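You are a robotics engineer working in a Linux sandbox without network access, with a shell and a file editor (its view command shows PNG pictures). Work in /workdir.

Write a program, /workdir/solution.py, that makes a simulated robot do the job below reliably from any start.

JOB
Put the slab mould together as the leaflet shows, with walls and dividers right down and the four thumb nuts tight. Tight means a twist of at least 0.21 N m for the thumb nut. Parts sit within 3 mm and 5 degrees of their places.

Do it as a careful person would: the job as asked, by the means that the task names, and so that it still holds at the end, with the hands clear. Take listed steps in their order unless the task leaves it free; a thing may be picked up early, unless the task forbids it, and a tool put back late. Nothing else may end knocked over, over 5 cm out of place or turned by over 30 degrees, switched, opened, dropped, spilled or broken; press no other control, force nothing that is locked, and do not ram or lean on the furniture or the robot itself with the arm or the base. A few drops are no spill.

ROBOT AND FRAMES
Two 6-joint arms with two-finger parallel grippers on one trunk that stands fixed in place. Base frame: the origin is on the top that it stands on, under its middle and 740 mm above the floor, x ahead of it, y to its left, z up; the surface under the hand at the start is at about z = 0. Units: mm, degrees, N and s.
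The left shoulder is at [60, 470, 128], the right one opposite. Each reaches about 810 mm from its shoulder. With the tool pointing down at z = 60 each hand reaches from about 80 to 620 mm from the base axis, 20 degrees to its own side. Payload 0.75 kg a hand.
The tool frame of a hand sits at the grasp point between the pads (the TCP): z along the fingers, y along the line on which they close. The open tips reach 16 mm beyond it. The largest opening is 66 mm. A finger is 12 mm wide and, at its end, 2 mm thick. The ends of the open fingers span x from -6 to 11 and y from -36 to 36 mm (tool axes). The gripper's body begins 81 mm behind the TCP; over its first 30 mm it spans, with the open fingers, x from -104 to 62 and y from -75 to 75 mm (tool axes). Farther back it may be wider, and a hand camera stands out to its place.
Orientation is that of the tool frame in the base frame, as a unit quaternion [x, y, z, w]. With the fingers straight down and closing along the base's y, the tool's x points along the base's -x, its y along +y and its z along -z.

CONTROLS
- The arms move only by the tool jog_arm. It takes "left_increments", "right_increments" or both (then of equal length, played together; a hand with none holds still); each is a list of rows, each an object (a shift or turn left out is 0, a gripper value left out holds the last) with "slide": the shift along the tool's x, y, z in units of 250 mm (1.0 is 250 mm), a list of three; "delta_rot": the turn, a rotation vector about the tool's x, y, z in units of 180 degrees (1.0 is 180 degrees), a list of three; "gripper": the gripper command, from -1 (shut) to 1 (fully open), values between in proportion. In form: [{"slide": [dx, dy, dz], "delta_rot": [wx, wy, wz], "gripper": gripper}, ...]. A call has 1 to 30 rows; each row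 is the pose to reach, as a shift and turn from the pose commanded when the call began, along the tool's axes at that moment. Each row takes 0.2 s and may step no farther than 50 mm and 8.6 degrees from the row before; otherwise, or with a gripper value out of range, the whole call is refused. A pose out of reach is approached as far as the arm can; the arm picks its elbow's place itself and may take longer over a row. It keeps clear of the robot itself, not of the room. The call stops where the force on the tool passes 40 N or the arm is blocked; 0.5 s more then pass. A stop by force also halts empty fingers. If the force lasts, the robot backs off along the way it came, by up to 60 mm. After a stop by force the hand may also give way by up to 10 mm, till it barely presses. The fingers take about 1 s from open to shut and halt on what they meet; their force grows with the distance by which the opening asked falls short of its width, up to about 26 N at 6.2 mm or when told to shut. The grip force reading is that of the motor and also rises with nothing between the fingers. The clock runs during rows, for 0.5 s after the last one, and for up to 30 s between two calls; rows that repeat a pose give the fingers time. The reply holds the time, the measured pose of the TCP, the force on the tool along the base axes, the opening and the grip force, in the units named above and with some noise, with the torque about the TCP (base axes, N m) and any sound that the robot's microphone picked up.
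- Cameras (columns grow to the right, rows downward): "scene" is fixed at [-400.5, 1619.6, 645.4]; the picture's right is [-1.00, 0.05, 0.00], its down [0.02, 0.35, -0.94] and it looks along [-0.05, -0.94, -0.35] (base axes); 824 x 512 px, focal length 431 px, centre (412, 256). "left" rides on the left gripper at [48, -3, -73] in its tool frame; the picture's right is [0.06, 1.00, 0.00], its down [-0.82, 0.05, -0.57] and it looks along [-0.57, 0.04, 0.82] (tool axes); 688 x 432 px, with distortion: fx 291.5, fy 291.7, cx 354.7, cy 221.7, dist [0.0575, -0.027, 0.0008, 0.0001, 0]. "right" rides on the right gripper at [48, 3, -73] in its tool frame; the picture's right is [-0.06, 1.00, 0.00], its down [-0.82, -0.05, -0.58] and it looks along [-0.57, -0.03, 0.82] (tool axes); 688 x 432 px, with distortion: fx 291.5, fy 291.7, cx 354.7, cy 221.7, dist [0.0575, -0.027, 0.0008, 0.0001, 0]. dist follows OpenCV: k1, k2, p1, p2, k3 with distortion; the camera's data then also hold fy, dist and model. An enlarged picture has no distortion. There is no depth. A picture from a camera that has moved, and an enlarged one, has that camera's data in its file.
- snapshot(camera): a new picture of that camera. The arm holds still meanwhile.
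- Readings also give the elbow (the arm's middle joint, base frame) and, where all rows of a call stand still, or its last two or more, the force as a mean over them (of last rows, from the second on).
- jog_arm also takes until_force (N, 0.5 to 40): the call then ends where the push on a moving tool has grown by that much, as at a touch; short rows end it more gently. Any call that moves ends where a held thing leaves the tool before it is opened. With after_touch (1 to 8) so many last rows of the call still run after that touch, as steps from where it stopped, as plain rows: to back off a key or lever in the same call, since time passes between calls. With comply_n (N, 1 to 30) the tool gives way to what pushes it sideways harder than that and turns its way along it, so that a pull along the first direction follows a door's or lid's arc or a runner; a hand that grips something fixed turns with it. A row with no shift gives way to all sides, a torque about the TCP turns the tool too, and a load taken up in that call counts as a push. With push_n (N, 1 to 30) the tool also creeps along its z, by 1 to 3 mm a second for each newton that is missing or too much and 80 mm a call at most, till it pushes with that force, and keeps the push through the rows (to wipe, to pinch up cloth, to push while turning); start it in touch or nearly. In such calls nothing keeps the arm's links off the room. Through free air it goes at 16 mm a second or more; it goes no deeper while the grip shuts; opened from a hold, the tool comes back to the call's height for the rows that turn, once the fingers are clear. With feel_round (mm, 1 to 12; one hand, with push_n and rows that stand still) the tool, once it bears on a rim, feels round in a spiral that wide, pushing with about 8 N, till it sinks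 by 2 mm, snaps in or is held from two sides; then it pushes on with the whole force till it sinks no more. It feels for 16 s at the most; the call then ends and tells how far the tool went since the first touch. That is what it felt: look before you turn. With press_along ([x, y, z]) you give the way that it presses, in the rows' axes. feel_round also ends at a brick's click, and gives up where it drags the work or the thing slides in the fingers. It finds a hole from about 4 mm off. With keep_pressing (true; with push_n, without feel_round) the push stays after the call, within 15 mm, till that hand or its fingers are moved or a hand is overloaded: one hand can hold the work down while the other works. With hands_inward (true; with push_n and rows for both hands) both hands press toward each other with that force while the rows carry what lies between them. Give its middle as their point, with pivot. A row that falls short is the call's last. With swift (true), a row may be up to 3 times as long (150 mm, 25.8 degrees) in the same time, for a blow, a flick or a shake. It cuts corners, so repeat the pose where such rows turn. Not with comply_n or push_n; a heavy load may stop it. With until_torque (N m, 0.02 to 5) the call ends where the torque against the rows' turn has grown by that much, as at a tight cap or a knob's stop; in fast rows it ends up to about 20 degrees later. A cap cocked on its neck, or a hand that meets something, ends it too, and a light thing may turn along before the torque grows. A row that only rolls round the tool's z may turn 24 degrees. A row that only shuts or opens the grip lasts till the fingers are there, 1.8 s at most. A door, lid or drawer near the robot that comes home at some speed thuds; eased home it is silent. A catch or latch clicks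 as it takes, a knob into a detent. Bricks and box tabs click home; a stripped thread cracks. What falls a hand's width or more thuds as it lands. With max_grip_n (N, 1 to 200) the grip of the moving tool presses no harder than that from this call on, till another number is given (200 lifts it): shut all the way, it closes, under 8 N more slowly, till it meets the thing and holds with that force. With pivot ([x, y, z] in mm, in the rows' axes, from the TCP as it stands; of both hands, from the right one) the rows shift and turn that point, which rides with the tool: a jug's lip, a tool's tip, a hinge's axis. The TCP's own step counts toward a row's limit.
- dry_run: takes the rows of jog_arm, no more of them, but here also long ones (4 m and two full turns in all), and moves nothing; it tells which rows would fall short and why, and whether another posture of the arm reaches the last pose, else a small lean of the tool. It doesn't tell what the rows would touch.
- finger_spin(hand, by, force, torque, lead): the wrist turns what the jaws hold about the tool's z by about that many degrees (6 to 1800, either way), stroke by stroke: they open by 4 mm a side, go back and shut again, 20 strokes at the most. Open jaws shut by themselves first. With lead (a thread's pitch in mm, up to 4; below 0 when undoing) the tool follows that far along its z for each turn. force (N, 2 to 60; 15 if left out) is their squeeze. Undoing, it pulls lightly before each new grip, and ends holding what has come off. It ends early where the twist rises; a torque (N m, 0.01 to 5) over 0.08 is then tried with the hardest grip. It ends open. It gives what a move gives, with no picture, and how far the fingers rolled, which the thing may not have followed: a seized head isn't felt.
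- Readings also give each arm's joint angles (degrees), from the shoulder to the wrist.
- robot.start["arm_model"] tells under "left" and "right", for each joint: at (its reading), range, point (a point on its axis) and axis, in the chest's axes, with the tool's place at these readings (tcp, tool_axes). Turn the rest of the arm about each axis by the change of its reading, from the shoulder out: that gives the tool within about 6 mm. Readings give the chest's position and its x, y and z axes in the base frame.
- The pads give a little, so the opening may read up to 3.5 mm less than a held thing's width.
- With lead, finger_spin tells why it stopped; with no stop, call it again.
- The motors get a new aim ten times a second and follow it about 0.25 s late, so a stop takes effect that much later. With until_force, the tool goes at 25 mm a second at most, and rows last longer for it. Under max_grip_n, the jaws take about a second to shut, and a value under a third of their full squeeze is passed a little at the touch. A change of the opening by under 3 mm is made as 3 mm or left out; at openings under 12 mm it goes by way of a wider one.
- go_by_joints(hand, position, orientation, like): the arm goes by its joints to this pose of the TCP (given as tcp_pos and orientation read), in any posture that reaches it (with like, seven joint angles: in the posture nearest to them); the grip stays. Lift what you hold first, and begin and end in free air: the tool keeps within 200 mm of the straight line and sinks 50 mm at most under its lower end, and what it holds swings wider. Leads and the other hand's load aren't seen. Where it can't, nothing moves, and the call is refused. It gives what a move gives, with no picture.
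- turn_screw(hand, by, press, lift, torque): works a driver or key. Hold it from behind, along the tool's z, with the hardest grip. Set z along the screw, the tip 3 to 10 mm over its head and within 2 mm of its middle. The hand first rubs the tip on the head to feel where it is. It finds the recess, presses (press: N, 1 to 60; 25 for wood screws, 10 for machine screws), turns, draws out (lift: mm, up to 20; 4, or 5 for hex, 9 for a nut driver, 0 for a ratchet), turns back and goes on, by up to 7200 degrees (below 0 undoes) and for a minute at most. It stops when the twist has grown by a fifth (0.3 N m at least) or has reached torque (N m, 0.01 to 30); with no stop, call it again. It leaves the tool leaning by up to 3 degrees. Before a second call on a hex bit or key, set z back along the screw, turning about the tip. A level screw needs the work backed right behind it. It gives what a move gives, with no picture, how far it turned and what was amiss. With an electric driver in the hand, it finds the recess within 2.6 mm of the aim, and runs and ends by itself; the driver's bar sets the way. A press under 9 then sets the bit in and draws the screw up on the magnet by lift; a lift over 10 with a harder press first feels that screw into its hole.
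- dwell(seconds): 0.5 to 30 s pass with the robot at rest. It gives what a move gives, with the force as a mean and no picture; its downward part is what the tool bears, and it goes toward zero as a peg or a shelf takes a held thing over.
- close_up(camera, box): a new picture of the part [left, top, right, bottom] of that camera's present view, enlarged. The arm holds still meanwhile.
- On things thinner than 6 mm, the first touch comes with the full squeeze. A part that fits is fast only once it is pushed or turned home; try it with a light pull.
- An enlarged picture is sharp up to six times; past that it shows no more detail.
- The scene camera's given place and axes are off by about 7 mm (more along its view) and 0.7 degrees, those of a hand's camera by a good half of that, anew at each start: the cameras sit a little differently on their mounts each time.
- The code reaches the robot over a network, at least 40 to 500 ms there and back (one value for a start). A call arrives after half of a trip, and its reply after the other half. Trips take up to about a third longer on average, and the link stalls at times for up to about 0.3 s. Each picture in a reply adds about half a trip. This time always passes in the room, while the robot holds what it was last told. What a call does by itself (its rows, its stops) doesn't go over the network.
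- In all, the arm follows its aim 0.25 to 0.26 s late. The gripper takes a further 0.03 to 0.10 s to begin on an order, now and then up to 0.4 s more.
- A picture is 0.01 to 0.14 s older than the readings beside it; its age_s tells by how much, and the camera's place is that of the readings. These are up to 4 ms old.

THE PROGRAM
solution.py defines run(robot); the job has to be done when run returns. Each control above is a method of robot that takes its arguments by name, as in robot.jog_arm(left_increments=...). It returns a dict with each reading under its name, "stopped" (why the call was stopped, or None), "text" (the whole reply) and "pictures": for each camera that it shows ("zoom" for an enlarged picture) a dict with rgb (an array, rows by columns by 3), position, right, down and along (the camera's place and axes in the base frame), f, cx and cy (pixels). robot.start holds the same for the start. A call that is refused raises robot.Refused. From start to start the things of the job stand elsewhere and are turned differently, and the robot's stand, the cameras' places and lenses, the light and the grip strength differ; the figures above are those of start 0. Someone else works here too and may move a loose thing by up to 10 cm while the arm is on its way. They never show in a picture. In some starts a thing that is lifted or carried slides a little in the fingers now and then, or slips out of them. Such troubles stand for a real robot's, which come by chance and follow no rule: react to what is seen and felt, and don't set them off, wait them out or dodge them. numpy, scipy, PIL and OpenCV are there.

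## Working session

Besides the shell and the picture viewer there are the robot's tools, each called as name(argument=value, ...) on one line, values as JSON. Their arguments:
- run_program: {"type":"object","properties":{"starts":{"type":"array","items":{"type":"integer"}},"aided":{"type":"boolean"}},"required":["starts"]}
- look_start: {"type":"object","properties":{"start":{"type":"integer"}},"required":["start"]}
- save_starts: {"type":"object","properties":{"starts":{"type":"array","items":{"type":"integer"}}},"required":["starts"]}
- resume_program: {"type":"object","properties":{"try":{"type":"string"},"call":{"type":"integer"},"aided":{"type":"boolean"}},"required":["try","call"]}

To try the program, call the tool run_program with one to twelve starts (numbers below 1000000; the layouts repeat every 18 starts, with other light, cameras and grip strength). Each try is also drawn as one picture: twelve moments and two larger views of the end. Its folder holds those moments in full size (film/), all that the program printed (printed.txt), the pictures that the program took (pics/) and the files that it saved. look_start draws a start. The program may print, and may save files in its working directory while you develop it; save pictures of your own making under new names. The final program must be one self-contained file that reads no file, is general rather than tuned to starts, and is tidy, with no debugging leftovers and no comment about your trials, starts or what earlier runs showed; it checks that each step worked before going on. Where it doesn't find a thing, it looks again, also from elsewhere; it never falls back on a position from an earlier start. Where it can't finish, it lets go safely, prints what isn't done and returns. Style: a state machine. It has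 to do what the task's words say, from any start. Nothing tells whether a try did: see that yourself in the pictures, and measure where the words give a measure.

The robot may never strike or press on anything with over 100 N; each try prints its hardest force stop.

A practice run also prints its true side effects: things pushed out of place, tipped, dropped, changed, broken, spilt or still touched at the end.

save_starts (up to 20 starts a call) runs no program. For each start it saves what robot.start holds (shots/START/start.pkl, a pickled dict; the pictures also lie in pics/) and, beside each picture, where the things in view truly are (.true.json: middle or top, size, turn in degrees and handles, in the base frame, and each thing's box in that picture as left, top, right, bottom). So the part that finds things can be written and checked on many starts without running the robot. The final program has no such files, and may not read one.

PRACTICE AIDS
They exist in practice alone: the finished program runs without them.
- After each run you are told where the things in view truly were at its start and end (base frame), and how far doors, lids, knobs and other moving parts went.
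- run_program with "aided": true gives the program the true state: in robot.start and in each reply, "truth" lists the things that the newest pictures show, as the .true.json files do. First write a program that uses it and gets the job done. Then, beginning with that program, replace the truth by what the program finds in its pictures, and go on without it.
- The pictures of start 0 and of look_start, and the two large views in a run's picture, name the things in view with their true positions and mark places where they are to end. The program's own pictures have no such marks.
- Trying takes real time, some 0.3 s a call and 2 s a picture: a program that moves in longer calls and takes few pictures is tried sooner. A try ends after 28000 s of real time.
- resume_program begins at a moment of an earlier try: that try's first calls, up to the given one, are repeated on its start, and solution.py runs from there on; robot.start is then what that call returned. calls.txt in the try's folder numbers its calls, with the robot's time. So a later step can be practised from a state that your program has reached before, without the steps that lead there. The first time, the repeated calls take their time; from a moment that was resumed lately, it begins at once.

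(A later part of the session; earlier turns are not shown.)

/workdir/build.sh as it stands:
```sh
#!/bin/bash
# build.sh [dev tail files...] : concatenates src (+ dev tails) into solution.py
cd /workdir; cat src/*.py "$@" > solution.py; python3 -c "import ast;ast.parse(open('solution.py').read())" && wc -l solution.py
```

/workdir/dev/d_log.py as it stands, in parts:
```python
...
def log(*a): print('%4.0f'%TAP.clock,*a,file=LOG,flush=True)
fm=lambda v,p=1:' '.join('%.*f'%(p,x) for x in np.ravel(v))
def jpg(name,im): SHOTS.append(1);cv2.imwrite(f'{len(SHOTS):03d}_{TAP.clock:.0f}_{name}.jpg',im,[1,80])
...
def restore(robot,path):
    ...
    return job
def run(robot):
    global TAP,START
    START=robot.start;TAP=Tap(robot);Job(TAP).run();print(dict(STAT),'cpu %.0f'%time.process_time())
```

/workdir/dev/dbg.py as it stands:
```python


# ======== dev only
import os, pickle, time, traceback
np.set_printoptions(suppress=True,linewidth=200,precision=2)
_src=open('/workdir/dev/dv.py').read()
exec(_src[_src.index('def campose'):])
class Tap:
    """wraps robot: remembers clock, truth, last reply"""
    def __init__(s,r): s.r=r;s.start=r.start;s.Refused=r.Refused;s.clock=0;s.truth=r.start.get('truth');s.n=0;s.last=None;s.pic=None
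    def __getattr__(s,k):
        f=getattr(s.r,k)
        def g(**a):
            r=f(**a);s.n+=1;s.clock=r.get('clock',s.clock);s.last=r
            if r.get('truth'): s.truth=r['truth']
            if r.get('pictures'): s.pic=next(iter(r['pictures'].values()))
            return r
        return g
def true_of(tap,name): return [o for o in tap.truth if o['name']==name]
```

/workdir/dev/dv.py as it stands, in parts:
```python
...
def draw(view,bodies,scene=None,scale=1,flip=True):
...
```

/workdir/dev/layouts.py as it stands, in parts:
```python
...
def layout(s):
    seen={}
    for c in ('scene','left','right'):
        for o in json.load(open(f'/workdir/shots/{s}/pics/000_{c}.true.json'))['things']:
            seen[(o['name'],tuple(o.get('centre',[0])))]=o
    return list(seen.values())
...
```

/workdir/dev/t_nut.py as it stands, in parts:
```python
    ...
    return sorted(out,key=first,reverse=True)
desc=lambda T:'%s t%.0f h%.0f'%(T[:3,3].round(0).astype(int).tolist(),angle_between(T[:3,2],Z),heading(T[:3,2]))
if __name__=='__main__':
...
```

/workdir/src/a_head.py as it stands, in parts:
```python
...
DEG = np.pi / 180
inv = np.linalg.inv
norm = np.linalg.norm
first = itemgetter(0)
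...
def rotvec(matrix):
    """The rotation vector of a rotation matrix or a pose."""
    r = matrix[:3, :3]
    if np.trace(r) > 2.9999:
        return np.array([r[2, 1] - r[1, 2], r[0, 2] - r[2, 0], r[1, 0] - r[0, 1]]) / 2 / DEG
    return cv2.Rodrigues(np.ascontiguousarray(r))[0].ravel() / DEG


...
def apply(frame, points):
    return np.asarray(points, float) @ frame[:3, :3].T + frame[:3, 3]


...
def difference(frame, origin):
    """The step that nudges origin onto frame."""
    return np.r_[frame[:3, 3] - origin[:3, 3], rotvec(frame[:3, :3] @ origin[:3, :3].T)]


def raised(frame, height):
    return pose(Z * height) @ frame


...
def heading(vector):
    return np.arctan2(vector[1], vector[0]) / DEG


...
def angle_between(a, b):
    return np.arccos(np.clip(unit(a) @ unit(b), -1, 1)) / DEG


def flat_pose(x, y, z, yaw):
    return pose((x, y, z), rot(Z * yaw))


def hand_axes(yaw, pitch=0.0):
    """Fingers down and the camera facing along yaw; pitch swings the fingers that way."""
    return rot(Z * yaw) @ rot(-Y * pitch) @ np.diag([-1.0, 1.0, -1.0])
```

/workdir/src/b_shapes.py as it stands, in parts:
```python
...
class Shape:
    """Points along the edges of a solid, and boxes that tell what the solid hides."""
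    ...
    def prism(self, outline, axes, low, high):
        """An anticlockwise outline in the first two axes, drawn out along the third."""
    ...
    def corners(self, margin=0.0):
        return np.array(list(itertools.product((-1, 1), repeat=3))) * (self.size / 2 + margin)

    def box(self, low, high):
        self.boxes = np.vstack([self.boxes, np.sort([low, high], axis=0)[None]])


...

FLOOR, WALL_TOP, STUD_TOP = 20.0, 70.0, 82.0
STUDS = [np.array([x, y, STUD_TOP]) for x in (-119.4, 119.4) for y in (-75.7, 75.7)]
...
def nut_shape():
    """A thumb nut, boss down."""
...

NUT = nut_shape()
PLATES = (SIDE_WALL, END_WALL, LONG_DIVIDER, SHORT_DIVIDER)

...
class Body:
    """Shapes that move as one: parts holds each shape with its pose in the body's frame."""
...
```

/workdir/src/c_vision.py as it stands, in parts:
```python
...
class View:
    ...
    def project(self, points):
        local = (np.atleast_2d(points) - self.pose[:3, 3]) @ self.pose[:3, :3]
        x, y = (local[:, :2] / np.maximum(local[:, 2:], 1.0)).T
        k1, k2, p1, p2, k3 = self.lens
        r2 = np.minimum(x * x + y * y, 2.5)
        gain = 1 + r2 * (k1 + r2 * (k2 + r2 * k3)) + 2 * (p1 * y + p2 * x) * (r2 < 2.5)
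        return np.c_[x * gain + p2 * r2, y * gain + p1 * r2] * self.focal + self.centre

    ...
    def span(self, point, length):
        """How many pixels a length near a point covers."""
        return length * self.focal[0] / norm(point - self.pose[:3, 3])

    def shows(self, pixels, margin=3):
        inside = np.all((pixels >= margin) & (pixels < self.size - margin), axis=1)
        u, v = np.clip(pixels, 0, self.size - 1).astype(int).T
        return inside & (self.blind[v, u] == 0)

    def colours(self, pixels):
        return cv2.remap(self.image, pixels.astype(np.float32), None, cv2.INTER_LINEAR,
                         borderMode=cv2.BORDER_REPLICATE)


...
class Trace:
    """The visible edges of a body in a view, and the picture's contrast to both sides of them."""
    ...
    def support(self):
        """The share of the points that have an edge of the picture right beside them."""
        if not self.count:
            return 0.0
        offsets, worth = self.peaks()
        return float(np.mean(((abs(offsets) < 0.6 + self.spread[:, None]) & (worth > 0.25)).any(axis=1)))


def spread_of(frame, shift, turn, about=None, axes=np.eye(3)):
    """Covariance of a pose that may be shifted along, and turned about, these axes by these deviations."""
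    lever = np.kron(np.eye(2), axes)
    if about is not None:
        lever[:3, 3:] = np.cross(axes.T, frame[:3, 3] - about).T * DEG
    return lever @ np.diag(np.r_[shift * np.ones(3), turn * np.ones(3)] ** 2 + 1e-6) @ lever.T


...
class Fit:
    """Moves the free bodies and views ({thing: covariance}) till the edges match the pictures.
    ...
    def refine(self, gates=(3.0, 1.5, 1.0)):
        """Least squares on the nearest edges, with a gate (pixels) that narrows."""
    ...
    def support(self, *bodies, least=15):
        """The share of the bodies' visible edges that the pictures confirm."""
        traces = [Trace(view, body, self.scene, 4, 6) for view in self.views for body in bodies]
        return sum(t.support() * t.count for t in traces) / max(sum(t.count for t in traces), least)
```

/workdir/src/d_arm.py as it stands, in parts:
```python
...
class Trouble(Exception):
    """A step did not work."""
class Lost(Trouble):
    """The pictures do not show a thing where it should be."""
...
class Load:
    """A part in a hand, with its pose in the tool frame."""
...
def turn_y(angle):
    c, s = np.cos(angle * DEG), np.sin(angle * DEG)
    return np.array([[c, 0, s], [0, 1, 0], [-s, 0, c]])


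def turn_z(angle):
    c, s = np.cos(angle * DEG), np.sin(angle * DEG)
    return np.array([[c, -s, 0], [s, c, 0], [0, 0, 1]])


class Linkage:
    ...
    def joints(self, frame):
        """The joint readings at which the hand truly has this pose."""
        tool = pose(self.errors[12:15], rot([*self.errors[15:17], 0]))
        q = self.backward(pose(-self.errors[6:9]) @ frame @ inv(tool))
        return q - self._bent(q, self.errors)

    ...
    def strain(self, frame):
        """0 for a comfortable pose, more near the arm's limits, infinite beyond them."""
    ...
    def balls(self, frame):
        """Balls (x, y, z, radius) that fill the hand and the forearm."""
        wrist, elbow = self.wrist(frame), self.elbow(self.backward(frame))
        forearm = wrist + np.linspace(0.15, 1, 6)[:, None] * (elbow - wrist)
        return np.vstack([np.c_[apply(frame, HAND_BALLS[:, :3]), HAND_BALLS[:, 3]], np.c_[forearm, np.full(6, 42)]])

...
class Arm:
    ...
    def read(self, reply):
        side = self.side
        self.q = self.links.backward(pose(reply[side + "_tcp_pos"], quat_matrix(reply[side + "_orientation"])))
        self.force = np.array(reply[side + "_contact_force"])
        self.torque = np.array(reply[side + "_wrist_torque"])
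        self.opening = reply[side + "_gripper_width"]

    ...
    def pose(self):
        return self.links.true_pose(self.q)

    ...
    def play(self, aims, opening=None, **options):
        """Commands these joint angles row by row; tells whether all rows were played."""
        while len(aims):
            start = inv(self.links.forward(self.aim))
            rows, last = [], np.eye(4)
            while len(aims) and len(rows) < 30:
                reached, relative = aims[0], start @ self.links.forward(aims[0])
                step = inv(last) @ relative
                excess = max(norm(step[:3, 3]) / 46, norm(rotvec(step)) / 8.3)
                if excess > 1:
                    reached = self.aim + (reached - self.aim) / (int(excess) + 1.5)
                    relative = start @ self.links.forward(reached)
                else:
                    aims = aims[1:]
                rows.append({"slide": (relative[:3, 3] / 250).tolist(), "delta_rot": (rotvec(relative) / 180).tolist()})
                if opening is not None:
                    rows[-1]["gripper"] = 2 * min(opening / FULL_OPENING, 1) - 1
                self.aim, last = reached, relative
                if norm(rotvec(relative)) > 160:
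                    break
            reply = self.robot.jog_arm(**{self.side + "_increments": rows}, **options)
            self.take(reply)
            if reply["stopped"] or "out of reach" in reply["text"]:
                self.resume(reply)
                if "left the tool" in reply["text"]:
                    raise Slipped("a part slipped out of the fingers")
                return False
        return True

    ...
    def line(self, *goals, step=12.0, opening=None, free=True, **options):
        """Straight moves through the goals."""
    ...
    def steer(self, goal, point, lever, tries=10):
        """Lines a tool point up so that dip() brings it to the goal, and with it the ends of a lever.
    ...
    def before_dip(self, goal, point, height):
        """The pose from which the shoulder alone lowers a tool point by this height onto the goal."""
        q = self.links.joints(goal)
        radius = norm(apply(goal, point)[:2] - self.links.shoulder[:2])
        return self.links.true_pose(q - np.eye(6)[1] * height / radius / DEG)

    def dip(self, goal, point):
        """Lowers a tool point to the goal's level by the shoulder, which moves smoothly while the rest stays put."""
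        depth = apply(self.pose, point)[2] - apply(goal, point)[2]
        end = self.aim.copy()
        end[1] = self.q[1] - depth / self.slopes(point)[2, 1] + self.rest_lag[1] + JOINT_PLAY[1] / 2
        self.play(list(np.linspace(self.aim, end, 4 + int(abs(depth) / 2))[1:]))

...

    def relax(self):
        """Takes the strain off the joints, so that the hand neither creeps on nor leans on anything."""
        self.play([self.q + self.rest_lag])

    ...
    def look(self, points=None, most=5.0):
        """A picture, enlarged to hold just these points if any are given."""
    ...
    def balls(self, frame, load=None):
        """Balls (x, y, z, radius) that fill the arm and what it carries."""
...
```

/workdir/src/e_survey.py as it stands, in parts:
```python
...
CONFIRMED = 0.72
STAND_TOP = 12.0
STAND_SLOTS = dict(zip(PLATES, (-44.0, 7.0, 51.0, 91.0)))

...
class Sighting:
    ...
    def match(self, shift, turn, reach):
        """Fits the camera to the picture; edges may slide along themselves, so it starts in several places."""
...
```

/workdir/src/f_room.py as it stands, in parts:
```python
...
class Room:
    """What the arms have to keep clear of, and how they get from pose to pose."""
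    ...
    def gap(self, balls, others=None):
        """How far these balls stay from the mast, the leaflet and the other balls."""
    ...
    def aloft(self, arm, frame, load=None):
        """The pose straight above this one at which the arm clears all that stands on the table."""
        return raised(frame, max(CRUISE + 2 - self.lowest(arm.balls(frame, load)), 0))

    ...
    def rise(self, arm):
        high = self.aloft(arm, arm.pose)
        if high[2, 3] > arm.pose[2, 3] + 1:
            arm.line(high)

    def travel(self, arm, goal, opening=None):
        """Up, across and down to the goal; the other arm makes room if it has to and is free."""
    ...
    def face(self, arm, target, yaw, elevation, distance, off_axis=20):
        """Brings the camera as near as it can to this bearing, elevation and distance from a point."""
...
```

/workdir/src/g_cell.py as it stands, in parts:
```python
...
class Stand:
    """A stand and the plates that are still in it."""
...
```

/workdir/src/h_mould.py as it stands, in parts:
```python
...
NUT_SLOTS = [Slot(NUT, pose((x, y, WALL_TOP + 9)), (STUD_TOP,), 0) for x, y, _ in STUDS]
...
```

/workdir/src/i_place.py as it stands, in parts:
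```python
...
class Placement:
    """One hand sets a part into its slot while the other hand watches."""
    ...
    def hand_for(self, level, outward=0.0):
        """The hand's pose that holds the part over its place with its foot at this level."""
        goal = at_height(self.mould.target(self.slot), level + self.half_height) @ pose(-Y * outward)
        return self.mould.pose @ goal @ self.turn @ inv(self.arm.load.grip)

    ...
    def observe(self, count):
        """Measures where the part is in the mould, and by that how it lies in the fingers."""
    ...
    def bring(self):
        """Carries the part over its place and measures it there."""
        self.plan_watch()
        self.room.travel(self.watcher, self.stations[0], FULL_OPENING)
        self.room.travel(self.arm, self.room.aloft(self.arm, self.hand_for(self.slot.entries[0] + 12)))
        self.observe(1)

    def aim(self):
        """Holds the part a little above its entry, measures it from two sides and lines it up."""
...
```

View /workdir/v/a.png

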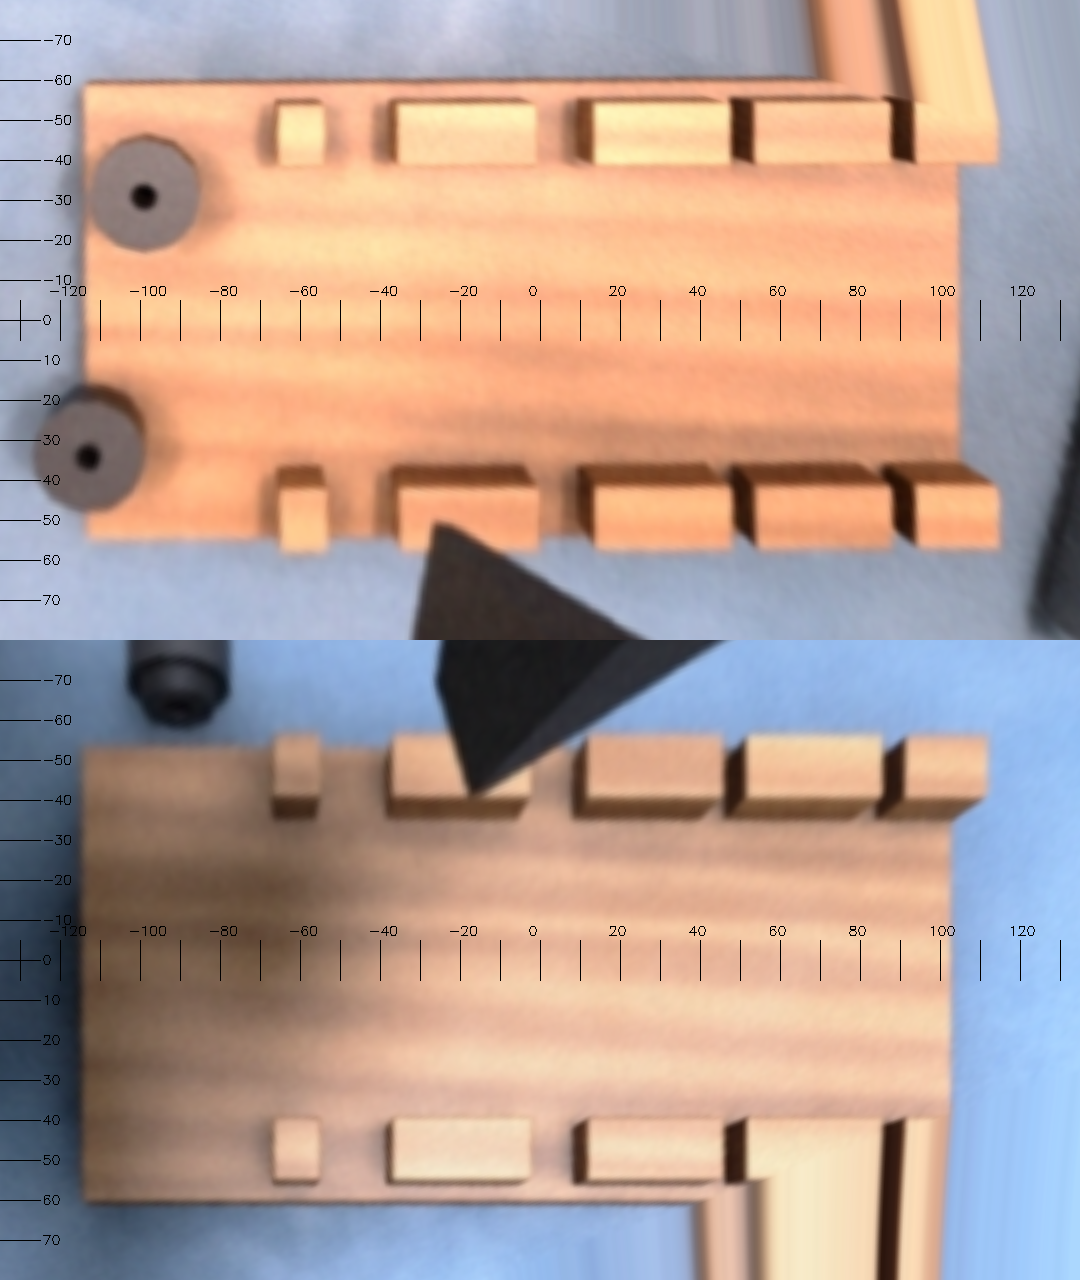

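```bash
cd /workdir && python3 - <<'E'
s=open('src/b_shapes.py').read()
s=s.replace('''NUT = nut_shape()
''','''def tray_shape():
    """A stand without its plates."""
    shape = Shape("stand", (120, 230, STAND_TOP), bevel=0.8)
    blocks = [(side * 48 - 8, a, STAND_TOP, side * 48 + 8, b, 26) for side in (1, -1)
              for a, b in ((-65, -53), (-35, 0), (14, 48), (54, 88), (94, 115))]
    for x0, y0, z0, x1, y1, z1 in [(-60, -115, 0, 60, 115, STAND_TOP), *blocks]:
        shape.prism([(x0, y0), (x1, y0), (x1, y1), (x0, y1)], (X, Y, Z), z0, z1)
        shape.box((x0, y0, z0), (x1, y1, z1))
    return shape


NUT, TRAY = nut_shape(), tray_shape()
''').replace('FLOOR, WALL_TOP, STUD_TOP = 20.0, 70.0, 82.0','STAND_TOP, FLOOR, WALL_TOP, STUD_TOP = 12.0, 20.0, 70.0, 82.0')
open('src/b_shapes.py','w').write(s)
s=open('src/e_survey.py').read()
s=s.replace('STAND_TOP = 12.0\n','')
open('src/e_survey.py','w').write(s)
s=open('src/d_arm.py').read()
s=s.replace('''                excess = max(norm(step[:3, 3]) / 46, norm(rotvec(step)) / 8.3)
''','''                rolls_only = np.array_equal(reached[:5], self.aim[:5])
                excess = max(norm(step[:3, 3]) / 46, norm(rotvec(step)) / (23 if rolls_only else 8.3))
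''').replace("if norm(rotvec(relative)) > 160:","if norm(rotvec(relative)) > 155:")
s=s.replace('''    def relax(self):
''','''    def roll(self, angle, step=20.0, **options):
        """Turns the hand about its own axis, clockwise as seen from the wrist, by the last joint alone."""
        turns = np.linspace(0, angle * self.links.mirror, int(abs(angle) / step) + 2)[1:]
        return self.play([self.aim + turn * np.eye(6)[5] for turn in turns], **options)

    def relax(self):
''')
open('src/d_arm.py','w').write(s)
E
cat > src/j_nuts.py <<'E'


# ---------------------------------------------------------------------------- finding the nuts

def nut_axes(tilt, yaw):
    """The axes of a nut whose flat face is tilted from the top toward this heading."""
    return turn_z(yaw) @ turn_y(tilt)


def tilt_of(frame):
    return angle_between(frame[:3, 2], Z)


def rest_height(tilt):
    """How high a nut's middle lies above its lowest point."""
    return max(r * np.sin(tilt * DEG) - z * np.cos(tilt * DEG) for r, z in ((9.5, -9), (13.5, -2), (13.5, 9)))


NUT_ATTITUDES = [nut_axes(tilt, yaw) for tilt, step in ((0, 360), (20, 45), (42, 20), (58, 15), (74, 15), (90, 12),
                                                         (180, 360)) for yaw in range(0, 360, step)]
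NUT_CONFIRMED = 0.55


def disc(size):
    return cv2.getStructuringElement(cv2.MORPH_ELLIPSE, (size, size))


def dark_spots(view, centre, span):
    """The points on the table that are darker than what lies round them, the darkest first."""
    grid = np.arange(-span, span + 1, 2.0)
    points = np.stack(np.broadcast_arrays(centre[0] + grid[:, None], centre[1] + grid, 15.0), axis=2)
    pixels = view.project(points.reshape(-1, 3))
    shown = view.shows(pixels).reshape(len(grid), -1)
    level = np.log(view.colours(pixels.reshape(len(grid), -1, 2)).max(axis=2) + 10) * shown
    depth = cv2.morphologyEx(level, cv2.MORPH_BLACKHAT, disc(25)) * shown
    depth = cv2.GaussianBlur(cv2.morphologyEx(depth, cv2.MORPH_OPEN, disc(9)), (0, 0), 3.5)
    peaks = (depth == cv2.dilate(depth, disc(15))) & (depth > 0.15)
    return points[peaks][np.argsort(-depth[peaks])]


class EdgeMaps:
    """A picture's edges round some points, sorted by their direction, for trying many outlines there."""

    DIRECTIONS = 12

    def __init__(self, view, points):
        self.view, self.middle = view, points.mean(axis=0)
        centre = view.project(self.middle)[0]
        shifts = np.clip(np.round(view.project(points) - centre), -150, 150).astype(int)
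        self.reach = abs(shifts).max()
        self.shifts, half = shifts + self.reach, self.reach + int(view.span(self.middle, 34))
        self.corner = np.round(centre) - half
        grid = np.moveaxis(np.mgrid[:2 * half, :2 * half][::-1], 0, 2) + self.corner
        image, shown = view.colours(grid), view.shows(grid.reshape(-1, 2)).reshape(2 * half, -1)
        slopes = np.stack([cv2.Sobel(image, cv2.CV_32F, dx, 1 - dx) / 8 for dx in (1, 0)], axis=3)
        slopes /= np.sqrt(image.mean(axis=2) / 128 + 0.1)[..., None, None]
        self.maps = []
        for angle in np.arange(self.DIRECTIONS) * np.pi / self.DIRECTIONS:
            u, v = np.float32([np.cos(angle), np.sin(angle)])
            across, along = (norm(slopes[..., 0] * a + slopes[..., 1] * b, axis=2) for a, b in ((u, v), (-v, u)))
            beside = [cv2.warpAffine(across, np.array([[1, 0, s * u], [0, 1, s * v]]), across.shape) for s in (1, -1)]
            strength = np.maximum(across - 1.5 * along, 0) * (across >= np.maximum(*beside))
            worth = cv2.GaussianBlur(cv2.dilate(strength ** 2 / (strength ** 2 + 16), disc(3)), (0, 0), 0.7)
            self.maps.append((worth - 0.3) * shown)

    def scores(self, axes):
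        """For each of the points: how well the edges of a nut that lies there with these axes match."""
        nut, size = Body(pose(self.middle, axes), NUT), 2 * self.reach + 1
        trace = Trace(self.view, nut, [nut], 1, 3)
        if not trace.count:
            return np.zeros(len(self.shifts))
        kinds = np.round(np.arctan2(*trace.normals.T[::-1]) / np.pi * self.DIRECTIONS).astype(int) % self.DIRECTIONS
        starts = np.clip(np.round(trace.pixels - self.corner).astype(int) - self.reach, 0, len(self.maps[0]) - size)
        total = sum(self.maps[kind][v:v + size, u:u + size] for kind, (u, v) in zip(kinds, starts))
        return cv2.dilate(total, disc(5))[self.shifts[:, 1], self.shifts[:, 0]] / self.view.span(self.middle, 1)


def match_nut(views, centre, reach, levels, attitudes):
    """The (score, pose) of the nut near a point that explains the views best."""
    grid = np.linspace(-reach, reach, int(2 * reach) + 1)
    points = np.stack(np.meshgrid(centre[0] + grid, centre[1] + grid, levels), axis=3).reshape(-1, 3)
    maps, best = [EdgeMaps(view, points) for view in views], (-np.inf, None)
    for axes in attitudes:
        scores = sum(edges.scores(axes) for edges in maps) / len(maps)
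        best = max(best, (scores.max(), pose(points[scores.argmax()], axes)), key=first)
    return best


def read_nut(views, centre):
    """The pose of the nut that two views show near a point."""
    levels = np.arange(7, 28, 1.5)
    centre = match_nut(views, centre, 18, levels, NUT_ATTITUDES[::3] + NUT_ATTITUDES[-1:])[1][:3, 3]
    score, frame = match_nut(views, centre, 11, levels, NUT_ATTITUDES)
    nut = Body(frame, NUT)
    free = {view: spread_of(view.pose, 0.7, 0.01) for view in views}
    fit = Fit(views, [nut], {nut: spread_of(frame, 1.5, 6), **free}).refine((3, 2, 1.5, 1))
    if score < 7 or fit.support(nut, least=50) < NUT_CONFIRMED:
        raise Lost("no nut is seen there")
    tilt = tilt_of(nut.pose)
    tilt = 0 if tilt < 8 else 180 if tilt > 165 else tilt
    x, y, z = nut.pose[:3, 3]
    rest = rest_height(tilt) + np.array([0, STAND_TOP])
    z = min([*rest[abs(rest - z) < 3.5], z], key=lambda level: level == z)
    return pose((x, y, z), nut_axes(tilt, heading(nut.pose[:3, 2]) if tilt % 180 else 0))


def follow_nut(view, frame, reach):
    """The pose of a nut of known attitude and height, as this view shows it."""
    score, frame = match_nut([view], frame[:3, 3], reach, [frame[2, 3]], [frame[:3, :3]])
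    nut = Body(frame, NUT)
    fit = Fit([view], [nut], {nut: spread_of(frame, (1, 1, 0.05), 1.0)}).refine((3, 2, 1.5))
    if score < 4 or fit.support(nut, least=25) < NUT_CONFIRMED - 0.1:
        raise Lost("the nut is not where it was")
    return pose(nut.pose[:3, 3], frame[:3, :3])


# ---------------------------------------------------------------------------- handling the nuts

KNOB = np.array([0, 0, 3.5])
NUT_OPENING = 48.0
AXIAL_PINCH, LEANING_PINCH = np.array([0, 0, 12.0]), np.array([3.0, 0, 13.0])
PITCHES = (-45, -30, -15, 0, 15, 30, 40, 48)


def hand_marks():
    """Points (x, y, z, wanted clearance) on the outside of the half-open hand."""
    rings = [((-2, 8.5), (0, 2), 16, 3), ((-6, 10.5), (1, 7), 4, 4), ((-11, 13), (2, 13), -10, 5),
             ((-24, 24), (6, 32), -45, 10), ((-22, 22), (51,), -81, 18), ((40, 62), (-4,), -66, 20),
             ((62,), (-4,), -92, 20), ((-104, -60), (6,), -97, 20), ((-104,), (6,), -135, 20)]
    return np.array([(x, side * (NUT_OPENING / 2 + y), z, room) for xs, ys, z, room in rings
                     for x in xs for y in ys for side in (1, -1)])


HAND_MARKS = hand_marks()


class NutYard:
    """One arm's side of the table: finds the nuts there, stands them upright and picks them up."""

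    def __init__(self, room, arm, stand):
        self.room, self.arm, self.stand = room, arm, stand
        self.spots = np.zeros((0, 3))

    @property
    def tray(self):
        return self.stand.body.pose

    def bearing(self, point):
        return heading(point - self.arm.links.shoulder)

    def lookouts(self):
        """Points to look at, each with the direction of the look: first where the nuts are kept, then all round."""
        for x, y, turn in ((0, -115, 90), (0, -115, -90), (0, -115, 0), (110, -150, 60), (-110, -120, -90),
                           (0, -230, 90), (0, 20, -60), (130, 30, 0), (-130, 30, -90), (0, -115, 150)):
            point = apply(self.tray, (x * -self.arm.sign, y, 10))
            yield point, self.bearing(point) + self.arm.sign * turn

    def search(self):
        """The pose of the first nut that is found."""
        tried = []
        for point, yaw in self.lookouts():
            self.room.face(self.arm, point, yaw, 64, 300, off_axis=16)
            view = self.arm.look()
            matches = [match_nut([view], spot, 13, [13.5, 21], NUT_ATTITUDES) for spot in dark_spots(view, point, 190)[:6]]
            for score, frame in sorted(matches, key=first, reverse=True):
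                if score > 9 and all(norm(frame[:3, 3] - place) > 15 for place in tried):
                    try:
                        return self.examine(frame[:3, 3])
                    except Lost:
                        tried.append(frame[:3, 3])
        raise Trouble(f"the {self.arm.side} hand finds no nut")

    def examine(self, point):
        """The pose of the nut near a point, from two sides; notes what else lies round it."""
        views = []
        for turn in sorted((60, -60), key=lambda turn: -turn * self.arm.q[5] * -self.arm.links.mirror):
            self.room.face(self.arm, point, self.bearing(point) + turn, 56, 235, off_axis=16)
            views.append(self.arm.look(point + NUT.corners(30), most=2.0))
        nut = read_nut(views, point)
        spots = np.vstack([dark_spots(view, point, 130) for view in views])
        self.spots = spots[norm(spots - nut[:3, 3], axis=1) > 30]
        return nut

    def crowding(self, hand):
        """The cost of having the hand at this pose: by the arm's strain, and by how near it comes to things."""
        cost = self.arm.links.strain(hand)
        if not np.isfinite(cost):
            return cost
        marks, wanted = apply(hand, HAND_MARKS[:, :3]), HAND_MARKS[:, 3]
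        local = apply(inv(self.tray), marks)[:, None]
        beyond = np.maximum(TRAY.boxes[:, 0] - local, local - TRAY.boxes[:, 1])
        radius = norm(marks[:, :2] - self.arm.links.shoulder[:2], axis=1)
        gaps = np.min([marks[:, 2], beyond.max(axis=2).min(axis=1), radius - 62,
                       np.maximum(radius - 100, marks[:, 2] - 25)], axis=0)
        unsure = np.c_[norm(marks[:, None] - self.spots, axis=2) - 18, np.maximum(local[:, :, 1] + 185, local[:, :, 2] - 40)]
        cost += 8 * np.max((1 - gaps / wanted).clip(0)) ** 2 + 2 * np.max((1 - unsure.min(axis=1) / wanted).clip(0, 1.5))
        cost += self.arm.links.strain(self.room.aloft(self.arm, hand))
        return cost + max(15 - self.room.gap(self.arm.links.balls(hand)), 0) ** 2 / 10

    def grips(self, nut, pitches, pinch):
        """The (cost, hand pose) of each way to take a nut across its knob."""
        tilt, knob = tilt_of(nut), apply(nut, KNOB)
        knob[2] = max(knob[2], nut[2, 3] - rest_height(tilt) + 7.3)
        yaws = heading(nut[:3, 2]) + np.array([0, 180]) if tilt % 180 else range(0, 360, 15)
        for yaw, pitch in itertools.product(yaws, pitches):
            axes = hand_axes(yaw, pitch)
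            hand = pose(knob - axes @ pinch, axes)
            yield self.crowding(hand) + (pitch / 60) ** 2 + (self.arm.links.joints(hand)[5] / 170) ** 2, hand

    def plan_turn(self, nut):
        """The hand's poses for taking a nut and setting it down on the tray nearer to upright."""
        places = []
        for y, yaw, pitch in itertools.product((-25, 25, 60), (90, -90), PITCHES):
            axes = self.tray[:3, :3] @ hand_axes(yaw, pitch)
            hand = pose(apply(self.tray, (0, y, STAND_TOP + 13)) - axes @ LEANING_PINCH, axes)
            places.append((self.crowding(hand) + (pitch / 60) ** 2, hand))
        plans = []
        for (cost, hand), (more, place) in itertools.product(self.grips(nut, PITCHES, LEANING_PINCH), places):
            lying = place @ inv(hand) @ nut
            tilt = tilt_of(lying)
            more += min(((tilt - rest) / 9) ** 2 + rest / 10 for rest in (0, 90, 180))
            plans.append((cost + more, hand, raised(place, STAND_TOP + rest_height(tilt) - 0.5 - lying[2, 3])))
        return self.best(plans)

    @staticmethod
    def best(plans):
        cost, *plan = min(plans, key=first)
        if cost > 60:
            raise Trouble("there is no way to take hold of the nut")
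        return plan

    def take(self, nut, hand, exact):
        """Closes in on a nut under the hand's own camera, grips it and lifts it."""
        arm, grip = self.arm, inv(hand) @ nut
        knob = apply(grip, KNOB)
        self.room.travel(arm, raised(hand, 45), NUT_OPENING)
        nut = follow_nut(arm.look(), nut, 12)
        for _ in range(3):
            hover = arm.before_dip(nut @ inv(grip), knob, 9)
            way = difference(hover @ pose(knob), arm.pose @ pose(knob))
            if norm(way[:2]) < 2.5 and -5 < way[2] < 4:
                break
            arm.line(hover, step=5)
            arm.relax()
            nut = follow_nut(arm.look(), nut, 6)
        if exact:
            arm.steer(nut @ inv(grip), knob, 5)
        arm.dip(nut @ inv(grip), knob)
        nut = follow_nut(arm.look(), nut, 6)
        arm.grip(0)
        if not 24.5 < arm.opening < 29:
            arm.grip(NUT_OPENING)
            raise Lost("the nut is not between the fingers")
        arm.load = Load(NUT, inv(arm.pose) @ nut)
        arm.load.grip[1, 3] = 0
        self.room.rise(arm)

    def turn(self, nut):
        """Sets a nut down on the tray, tipped toward upright; tells where."""
        arm, (hand, place) = self.arm, self.plan_turn(nut)
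        self.take(nut, hand, exact=False)
        goal = place @ inv(hand) @ nut
        place = pose(goal[:3, 3] - place[:3, :3] @ arm.load.grip[:3, 3], place[:3, :3])
        self.room.travel(arm, raised(place, 25))
        arm.line(arm.before_dip(place, LEANING_PINCH, 9), step=5, free=False)
        arm.dip(place, LEANING_PINCH)
        point = (arm.pose @ arm.load.grip)[:3, 3]
        arm.grip(NUT_OPENING)
        arm.load = None
        self.room.rise(arm)
        return point

    def pick(self, nut):
        """Takes an upright nut on the axis about which the hand rolls."""
        self.take(nut, *self.best(self.grips(nut, [0], AXIAL_PINCH)), exact=True)
E
cat > dev/p_nut3.py <<'E'
def run(robot):
    job=restore(robot,'/workdir/runs/012_start0/state_337.pkl');room=job.room;M=job.mould
    for a in room.arms: room.travel(a,a.park,66)
    arm=room.arms[0];yard=NutYard(room,arm,job.stands[arm])
    for k in range(2):
        nut=yard.search()
        while tilt_of(nut)>0: nut=yard.examine(yard.turn(nut))
        log('call',TAP.n);yard.pick(nut);log('grip',fm(arm.load.grip[:3,3]))
        slot=sorted(NUT_SLOTS,key=lambda s:norm(apply(M.pose,s.pose[:3,3])-arm.links.shoulder))[k]
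        stud=apply(M.pose,slot.pose[:3,3]);yaw=heading(stud-arm.links.shoulder)+140
        turn=flat_pose(0,0,0,yaw-heading(-inv(arm.load.grip)[:3,0])-heading(M.pose[:3,0]))
        P=Placement(room,M,arm,slot,turn);global CONFIRMED;CONFIRMED=.5
        P.bring();log('grip',fm(arm.load.grip[:3,3]))
        hover=arm.before_dip(P.hand_for(82),P.foot,9);arm.line(hover,step=5);arm.relax();P.observe(2);log('grip',fm(arm.load.grip[:3,3]),fm(arm.load.grip[:3,2],3))
        arm.steer(P.hand_for(82),P.foot,5);arm.dip(P.hand_for(75),P.foot);P.observe(1);room.travel(arm.partner,arm.partner.park);log('call',TAP.n)
        def st(t):
            TAP.snapshot(camera=arm.side) if t=='end' else 0
            log(t,'q5 %.1f lag %.1f'%(arm.q[5],(arm.aim-arm.q)[5]),'foot',fm(apply(inv(M.pose)@arm.pose,P.foot)),'F',fm(arm.force,0),'Tz %.2f'%arm.torque[2],'w',arm.opening,[(o['centre'],o['yaw']) for o in TAP.truth if o['name']=='thumb nut' and norm(o['centre']-stud)<30] if t=='end' else '')
        st('start');level=75
        for stroke in range(12):
            ok=arm.roll(280,step=(8,20)[k],until_torque=0.12);st('end')
            if not ok: log(TAP.last['stopped']);break
            arm.grip(42);level-=.78;arm.dip(P.hand_for(level),P.foot);arm.roll(-280);arm.grip(23)
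        arm.grip(0);st('hard')
        for i in range(14 if k else 9):
            arm.roll(4);st('tight' if i%4 else 'end')
        arm.grip(48);st('end');arm.load=None;room.rise(arm)
E
cat >> dev/d_log.py <<'E'
desc=lambda T:'%s t%.0f h%.0f'%(fm(T[:3,3],0),angle_between(T[:3,2],Z),heading(T[:3,2]))
def crop(v,n,size=240):
    s=size/v.span(n.pose[:3,3],70);im=draw(v,[n],scale=s,flip=False);c=((v.project(n.pose[:3,3])[0]+.5)*s)
    return cv2.getRectSubPix(im,(size,size),tuple(map(float,c)))[::-1,::-1].copy()
def tnut(p):
    n=[o for o in TAP.truth or [] if o['name']=='thumb nut' and norm(o['centre']-p[:3])<40]
    return [(o['centre'],o['tilt']) for o in n]
def dump(name,views,**k):
    pickle.dump(dict(views=[dict(image=v.image.astype(np.float16),pose=v.pose.copy(),focal=v.focal,centre=v.centre,lens=v.lens,size=v.size,blind=np.packbits(v.blind)) for v in views],truth=TAP.truth,**k),open(f'{name}_{TAP.n}.pkl','wb'))
_match=match_nut;SCORE=[0]
def match_nut(*a): r=_match(*a);SCORE[0]=r[0];return r
_read=read_nut
def read_nut(views,centre):
    if TAP.truth: dump('read',views,centre=centre)
    try: T=_read(views,centre)
    except Lost: log(' read FAIL %.0f'%SCORE[0],fm(centre,0),tnut(centre));jpg('readfail',np.hstack([crop(v,Body(pose(centre),NUT)) for v in views]));raise
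    n=Body(T,NUT);log(' read %.0f s%.2f'%(SCORE[0],Fit(views,[n],{}).support(n)),desc(T),tnut(T[:3,3]));jpg('read',np.hstack([crop(v,n) for v in views]));return T
_fol=follow_nut
def follow_nut(view,frame,reach):
    try: T=_fol(view,frame,reach)
    except Lost: log(' follow FAIL %.0f'%SCORE[0],tnut(frame[:3,3]));jpg('followfail',crop(view,Body(frame,NUT)));raise
    n=Body(T,NUT);log(' follow %.0f s%.2f'%(SCORE[0],Fit([view],[n],{}).support(n)),fm((T-frame)[:2,3]));jpg('follow',crop(view,n));return T
_take=NutYard.take
def take(self,nut,hand,exact):
    _take(self,nut,hand,exact);g=self.arm.load.grip
    log(' took pitch %.0f'%(np.arcsin(-hand[2,0])/DEG),'yaw %.0f'%heading(-hand[:3,0]),'off',fm((g-inv(hand)@nut)[:3,3]),'w',self.arm.opening)
NutYard.take=take
E
python3 - <<'E'
s=open('/workdir/dev/d_log.py').read()
a=s.index("def run(robot):");b=s.index("desc=lambda")
open('/workdir/dev/d_log.py','w').write(s[:a]+s[b:]+s[a:b])
E
./build.sh dev/dbg.py dev/d_log.py dev/p_nut3.py
cat > dev/t_turn.py <<'E'
exec(open('/workdir/dev/dv.py').read());exec(open('/workdir/dev/layouts.py').read().split("if __name__")[0])
class R: pass
for s in range(18):
    r=R();r.start=pickle.load(open(f'shots/{s}/start.pkl','rb'));room=Room(r);L=layout(s)
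    for arm in room.arms:
        st=[o for o in L if o['name']=='plate stand' and o['centre'][1]*arm.sign>0][0]
        yard=NutYard(room,arm,Stand(flat_pose(*st['centre'][:2],0,st['yaw']+90+(180 if arm.sign>0 else 0))))
        for o in L:
            if o['name']=='thumb nut' and o['centre'][1]*arm.sign>0 and o['tilt']:
              for flip in (0,180)[:1+(o['tilt']<170)]:
                nut=pose(o['centre'],nut_axes(o['tilt'],o['yaw']-90+flip));t=time.time();out=[]
                _b=NutYard.best
                def b(plans): plans=list(plans);out.append('c%.1f'%min(plans,key=first)[0]);return _b(plans)
                yard.best=b
                for k in range(4):
                    h,p=yard.plan_turn(nut);nut=p@inv(h)@nut;tl=tilt_of(nut);out.append('%.0f>%.0f t%.0f;'%(np.arcsin(-h[2,0])/DEG,np.arcsin(-p[2,0])/DEG,tl))
                    tl=min((0,90,180),key=lambda x:abs(x-tl));nut=pose(nut[:3,3],nut_axes(tl,heading(nut[:3,2])))
                    if not tl: break
                print(s,arm.side[0],o['centre'],o['tilt'],*out,'%.1fs'%(time.time()-t))
E
python3 dev/t_turn.py
```

```text
2134 solution.py
0 l [226.0, 464.0, 9.0] 180 c12.2 -30>48 t102; c1.8 -45>48 t3; 0.4s
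0 l [413.0, 456.0, 14.0] 90 c2.7 -30>48 t12; 0.1s
0 l [413.0, 456.0, 14.0] 90 c9.0 -0>-0 t90; c2.0 40>-45 t5; 0.1s
3 l [199.0, 466.0, 14.0] 90 c9.5 -30>-30 t90; c2.3 40>-45 t5; 0.1s
3 l [199.0, 466.0, 14.0] 90 c2.9 -30>48 t12; 0.1s
4 l [315.0, 439.0, 14.0] 90 c3.1 -30>48 t12; 0.1s
4 l [315.0, 439.0, 14.0] 90 c2.8 -30>48 t12; 0.1s
5 l [332.0, 445.0, 14.0] 90 c2.7 -30>48 t12; 0.1s
5 l [332.0, 445.0, 14.0] 90 c3.2 -30>48 t12; 0.1s
6 l [374.0, 437.0, 14.0] 90 c3.2 -30>48 t12; 0.1s
6 l [374.0, 437.0, 14.0] 90 c2.8 -30>48 t12; 0.1s
6 r [287.0, -435.0, 9.0] 180 c12.3 -30>48 t102; c1.3 -45>48 t3; 0.4s
7 l [312.0, 412.0, 14.0] 90 c7.7 40>-45 t5; 0.1s
7 l [312.0, 412.0, 14.0] 90 c2.3 -45>40 t5; 0.1s
9 l [439.0, 434.0, 9.0] 180 c12.2 -30>48 t102; c1.8 -45>48 t3; 0.4s
10 r [252.0, -269.0, 14.0] 90 c6.6 30>-45 t15; 0.1s
10 r [252.0, -269.0, 14.0] 90 c3.0 -45>48 t3; 0.1s
11 l [304.0, 429.0, 13.0] 59 c3.0 40>-15 t4; 0.1s
11 l [304.0, 429.0, 13.0] 59 c0.9 -15>40 t4; 0.1s
11 l [362.0, 404.0, 14.0] 90 c1.7 -45>40 t5; 0.1s
11 l [362.0, 404.0, 14.0] 90 c9.0 -0>-0 t90; c2.1 40>-45 t5; 0.1s
12 r [333.0, -441.0, 9.0] 180 c12.3 -30>48 t102; c1.8 -45>48 t3; 0.4s
13 l [300.0, 442.0, 14.0] 90 c3.2 -30>48 t12; 0.1s
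13 l [300.0, 442.0, 14.0] 90 c2.7 -30>48 t12; 0.1s
13 r [223.0, -368.0, 9.0] 180 c12.2 -30>48 t102; c1.8 -45>48 t3; 0.4s
14 r [167.0, -388.0, 9.0] 180 c12.3 -30>48 t102; c1.3 -45>48 t3; 0.4s
14 r [356.0, -359.0, 13.0] 53 c0.7 -15>40 t2; 0.1s
14 r [356.0, -359.0, 13.0] 53 c1.5 -30>15 t8; 0.1s
15 l [294.0, 438.0, 14.0] 66 c1.2 -30>40 t4; 0.1s
15 l [294.0, 438.0, 14.0] 66 c1.3 -15>48 t3; 0.1s
15 r [403.0, -403.0, 14.0] 90 c4.9 -30>48 t12; 0.1s
15 r [403.0, -403.0, 14.0] 90 c3.1 -30>48 t12; 0.1s
17 l [349.0, 493.0, 13.0] 50 c0.7 -30>15 t5; 0.1s
17 l [349.0, 493.0, 13.0] 50 c0.7 -15>30 t5; 0.1s
17 r [402.0, -302.0, 11.0] 18 c0.2 -0>15 t3; 0.1s
17 r [402.0, -302.0, 11.0] 18 c1.0 -15>-0 t3; 0.1s
```

resume_program(try="012_start0", call=337, aided=true)

```text
start 0: the program crashed; ended at 1277 s after 282 calls; force stops 0; side effects: slab nut2 is still touched; picture: runs/016_start0/film.png
truly, at the start (base frame, mm): mould base middle [304.0, 51.0, 41.0], turned 166.0 degrees; side wall middle [331.0, 419.0, 37.0], turned 174.0 degrees; end wall middle [326.0, 368.0, 37.0], turned 174.0 degrees; long divider middle [321.0, 324.0, 43.0], turned 174.0 degrees; short divider middle [317.0, 285.0, 43.0], turned 174.0 degrees; side wall middle [330.0, -262.0, 37.0], turned 0.0 degrees; end wall middle [330.0, -211.0, 37.0], turned 0.0 degrees; long divider middle [330.0, -167.0, 43.0], turned 0.0 degrees; short divider middle [330.0, -127.0, 43.0], turned 0.0 degrees; thumb nut middle [226.0, 464.0, 9.0], turned 49.0 degrees; thumb nut middle [296.0, -316.0, 21.0], turned 90.0 degrees; thumb nut middle [413.0, 456.0, 14.0], turned 82.0 degrees; thumb nut middle [360.0, -330.0, 21.0], turned -160.0 degrees; plate stand middle [330.0, -218.0, 13.0],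 turned -90.0 degrees; plate stand middle [326.0, 375.0, 13.0], turned -96.0 degrees; slab mould leaflet middle [594.0, 16.0, 133.0], turned -88.0 degrees
truly, at the end (base frame, mm): mould base middle [302.0, 56.0, 41.0], turned 165.0 degrees; side wall middle [322.0, 129.0, 45.0], turned 165.0 degrees; end wall middle [402.0, 28.0, 45.0], turned 75.0 degrees; long divider middle [308.0, 78.0, 51.0], turned -16.0 degrees; short divider middle [334.0, 47.0, 51.0], turned 75.0 degrees; side wall middle [282.0, -18.0, 45.0], turned -15.0 degrees; end wall middle [202.0, 83.0, 45.0], turned -105.0 degrees; long divider middle [296.0, 33.0, 51.0], turned 164.0 degrees; short divider middle [270.0, 65.0, 51.0], turned 75.0 degrees; thumb nut middle [207.0, 160.0, 79.0], turned -147.0 degrees; thumb nut middle [296.0, -316.0, 21.0], turned 90.0 degrees; thumb nut middle [167.0, 15.0, 79.0], turned 68.0 degrees; thumb nut middle [360.0, -330.0, 21.0], turned -160.0 degrees; face cloth middle [311.0, -507.0, 20.0], its own corners [[331.0, -434.0, 5.0], [255.0, -496.0, 3.0], [289.0, -651.0, 3.0], [408.0, -446.0, 5.0]], 35% lying open; plate stand middle [330.0, -218.0, 13.0], turned -90.0 degrees; plate stand middle [326.0, 375.0, 13.0], turned -96.0 degrees
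Traceback (most recent call last):
  File "solution.py", line 2128, in run
    ok=arm.roll(280,step=(8,20)[k],until_torque=0.12);st('end')
  File "solution.py", line 785, in roll
    return self.play([self.aim + turn * np.eye(6)[5] for turn in turns], **options)
           ~~~~~~~~~^^^^^^^^^^^^^^^^^^^^^^^^^^^^^^^^^^^^^^^^^^^^^^^^^^^^^^^^^^^^^^^
  File "solution.py", line 690, in play
    raise Slipped("a part slipped out of the fingers")
<run_path>.Slipped: a part slipped out of the fingers
```

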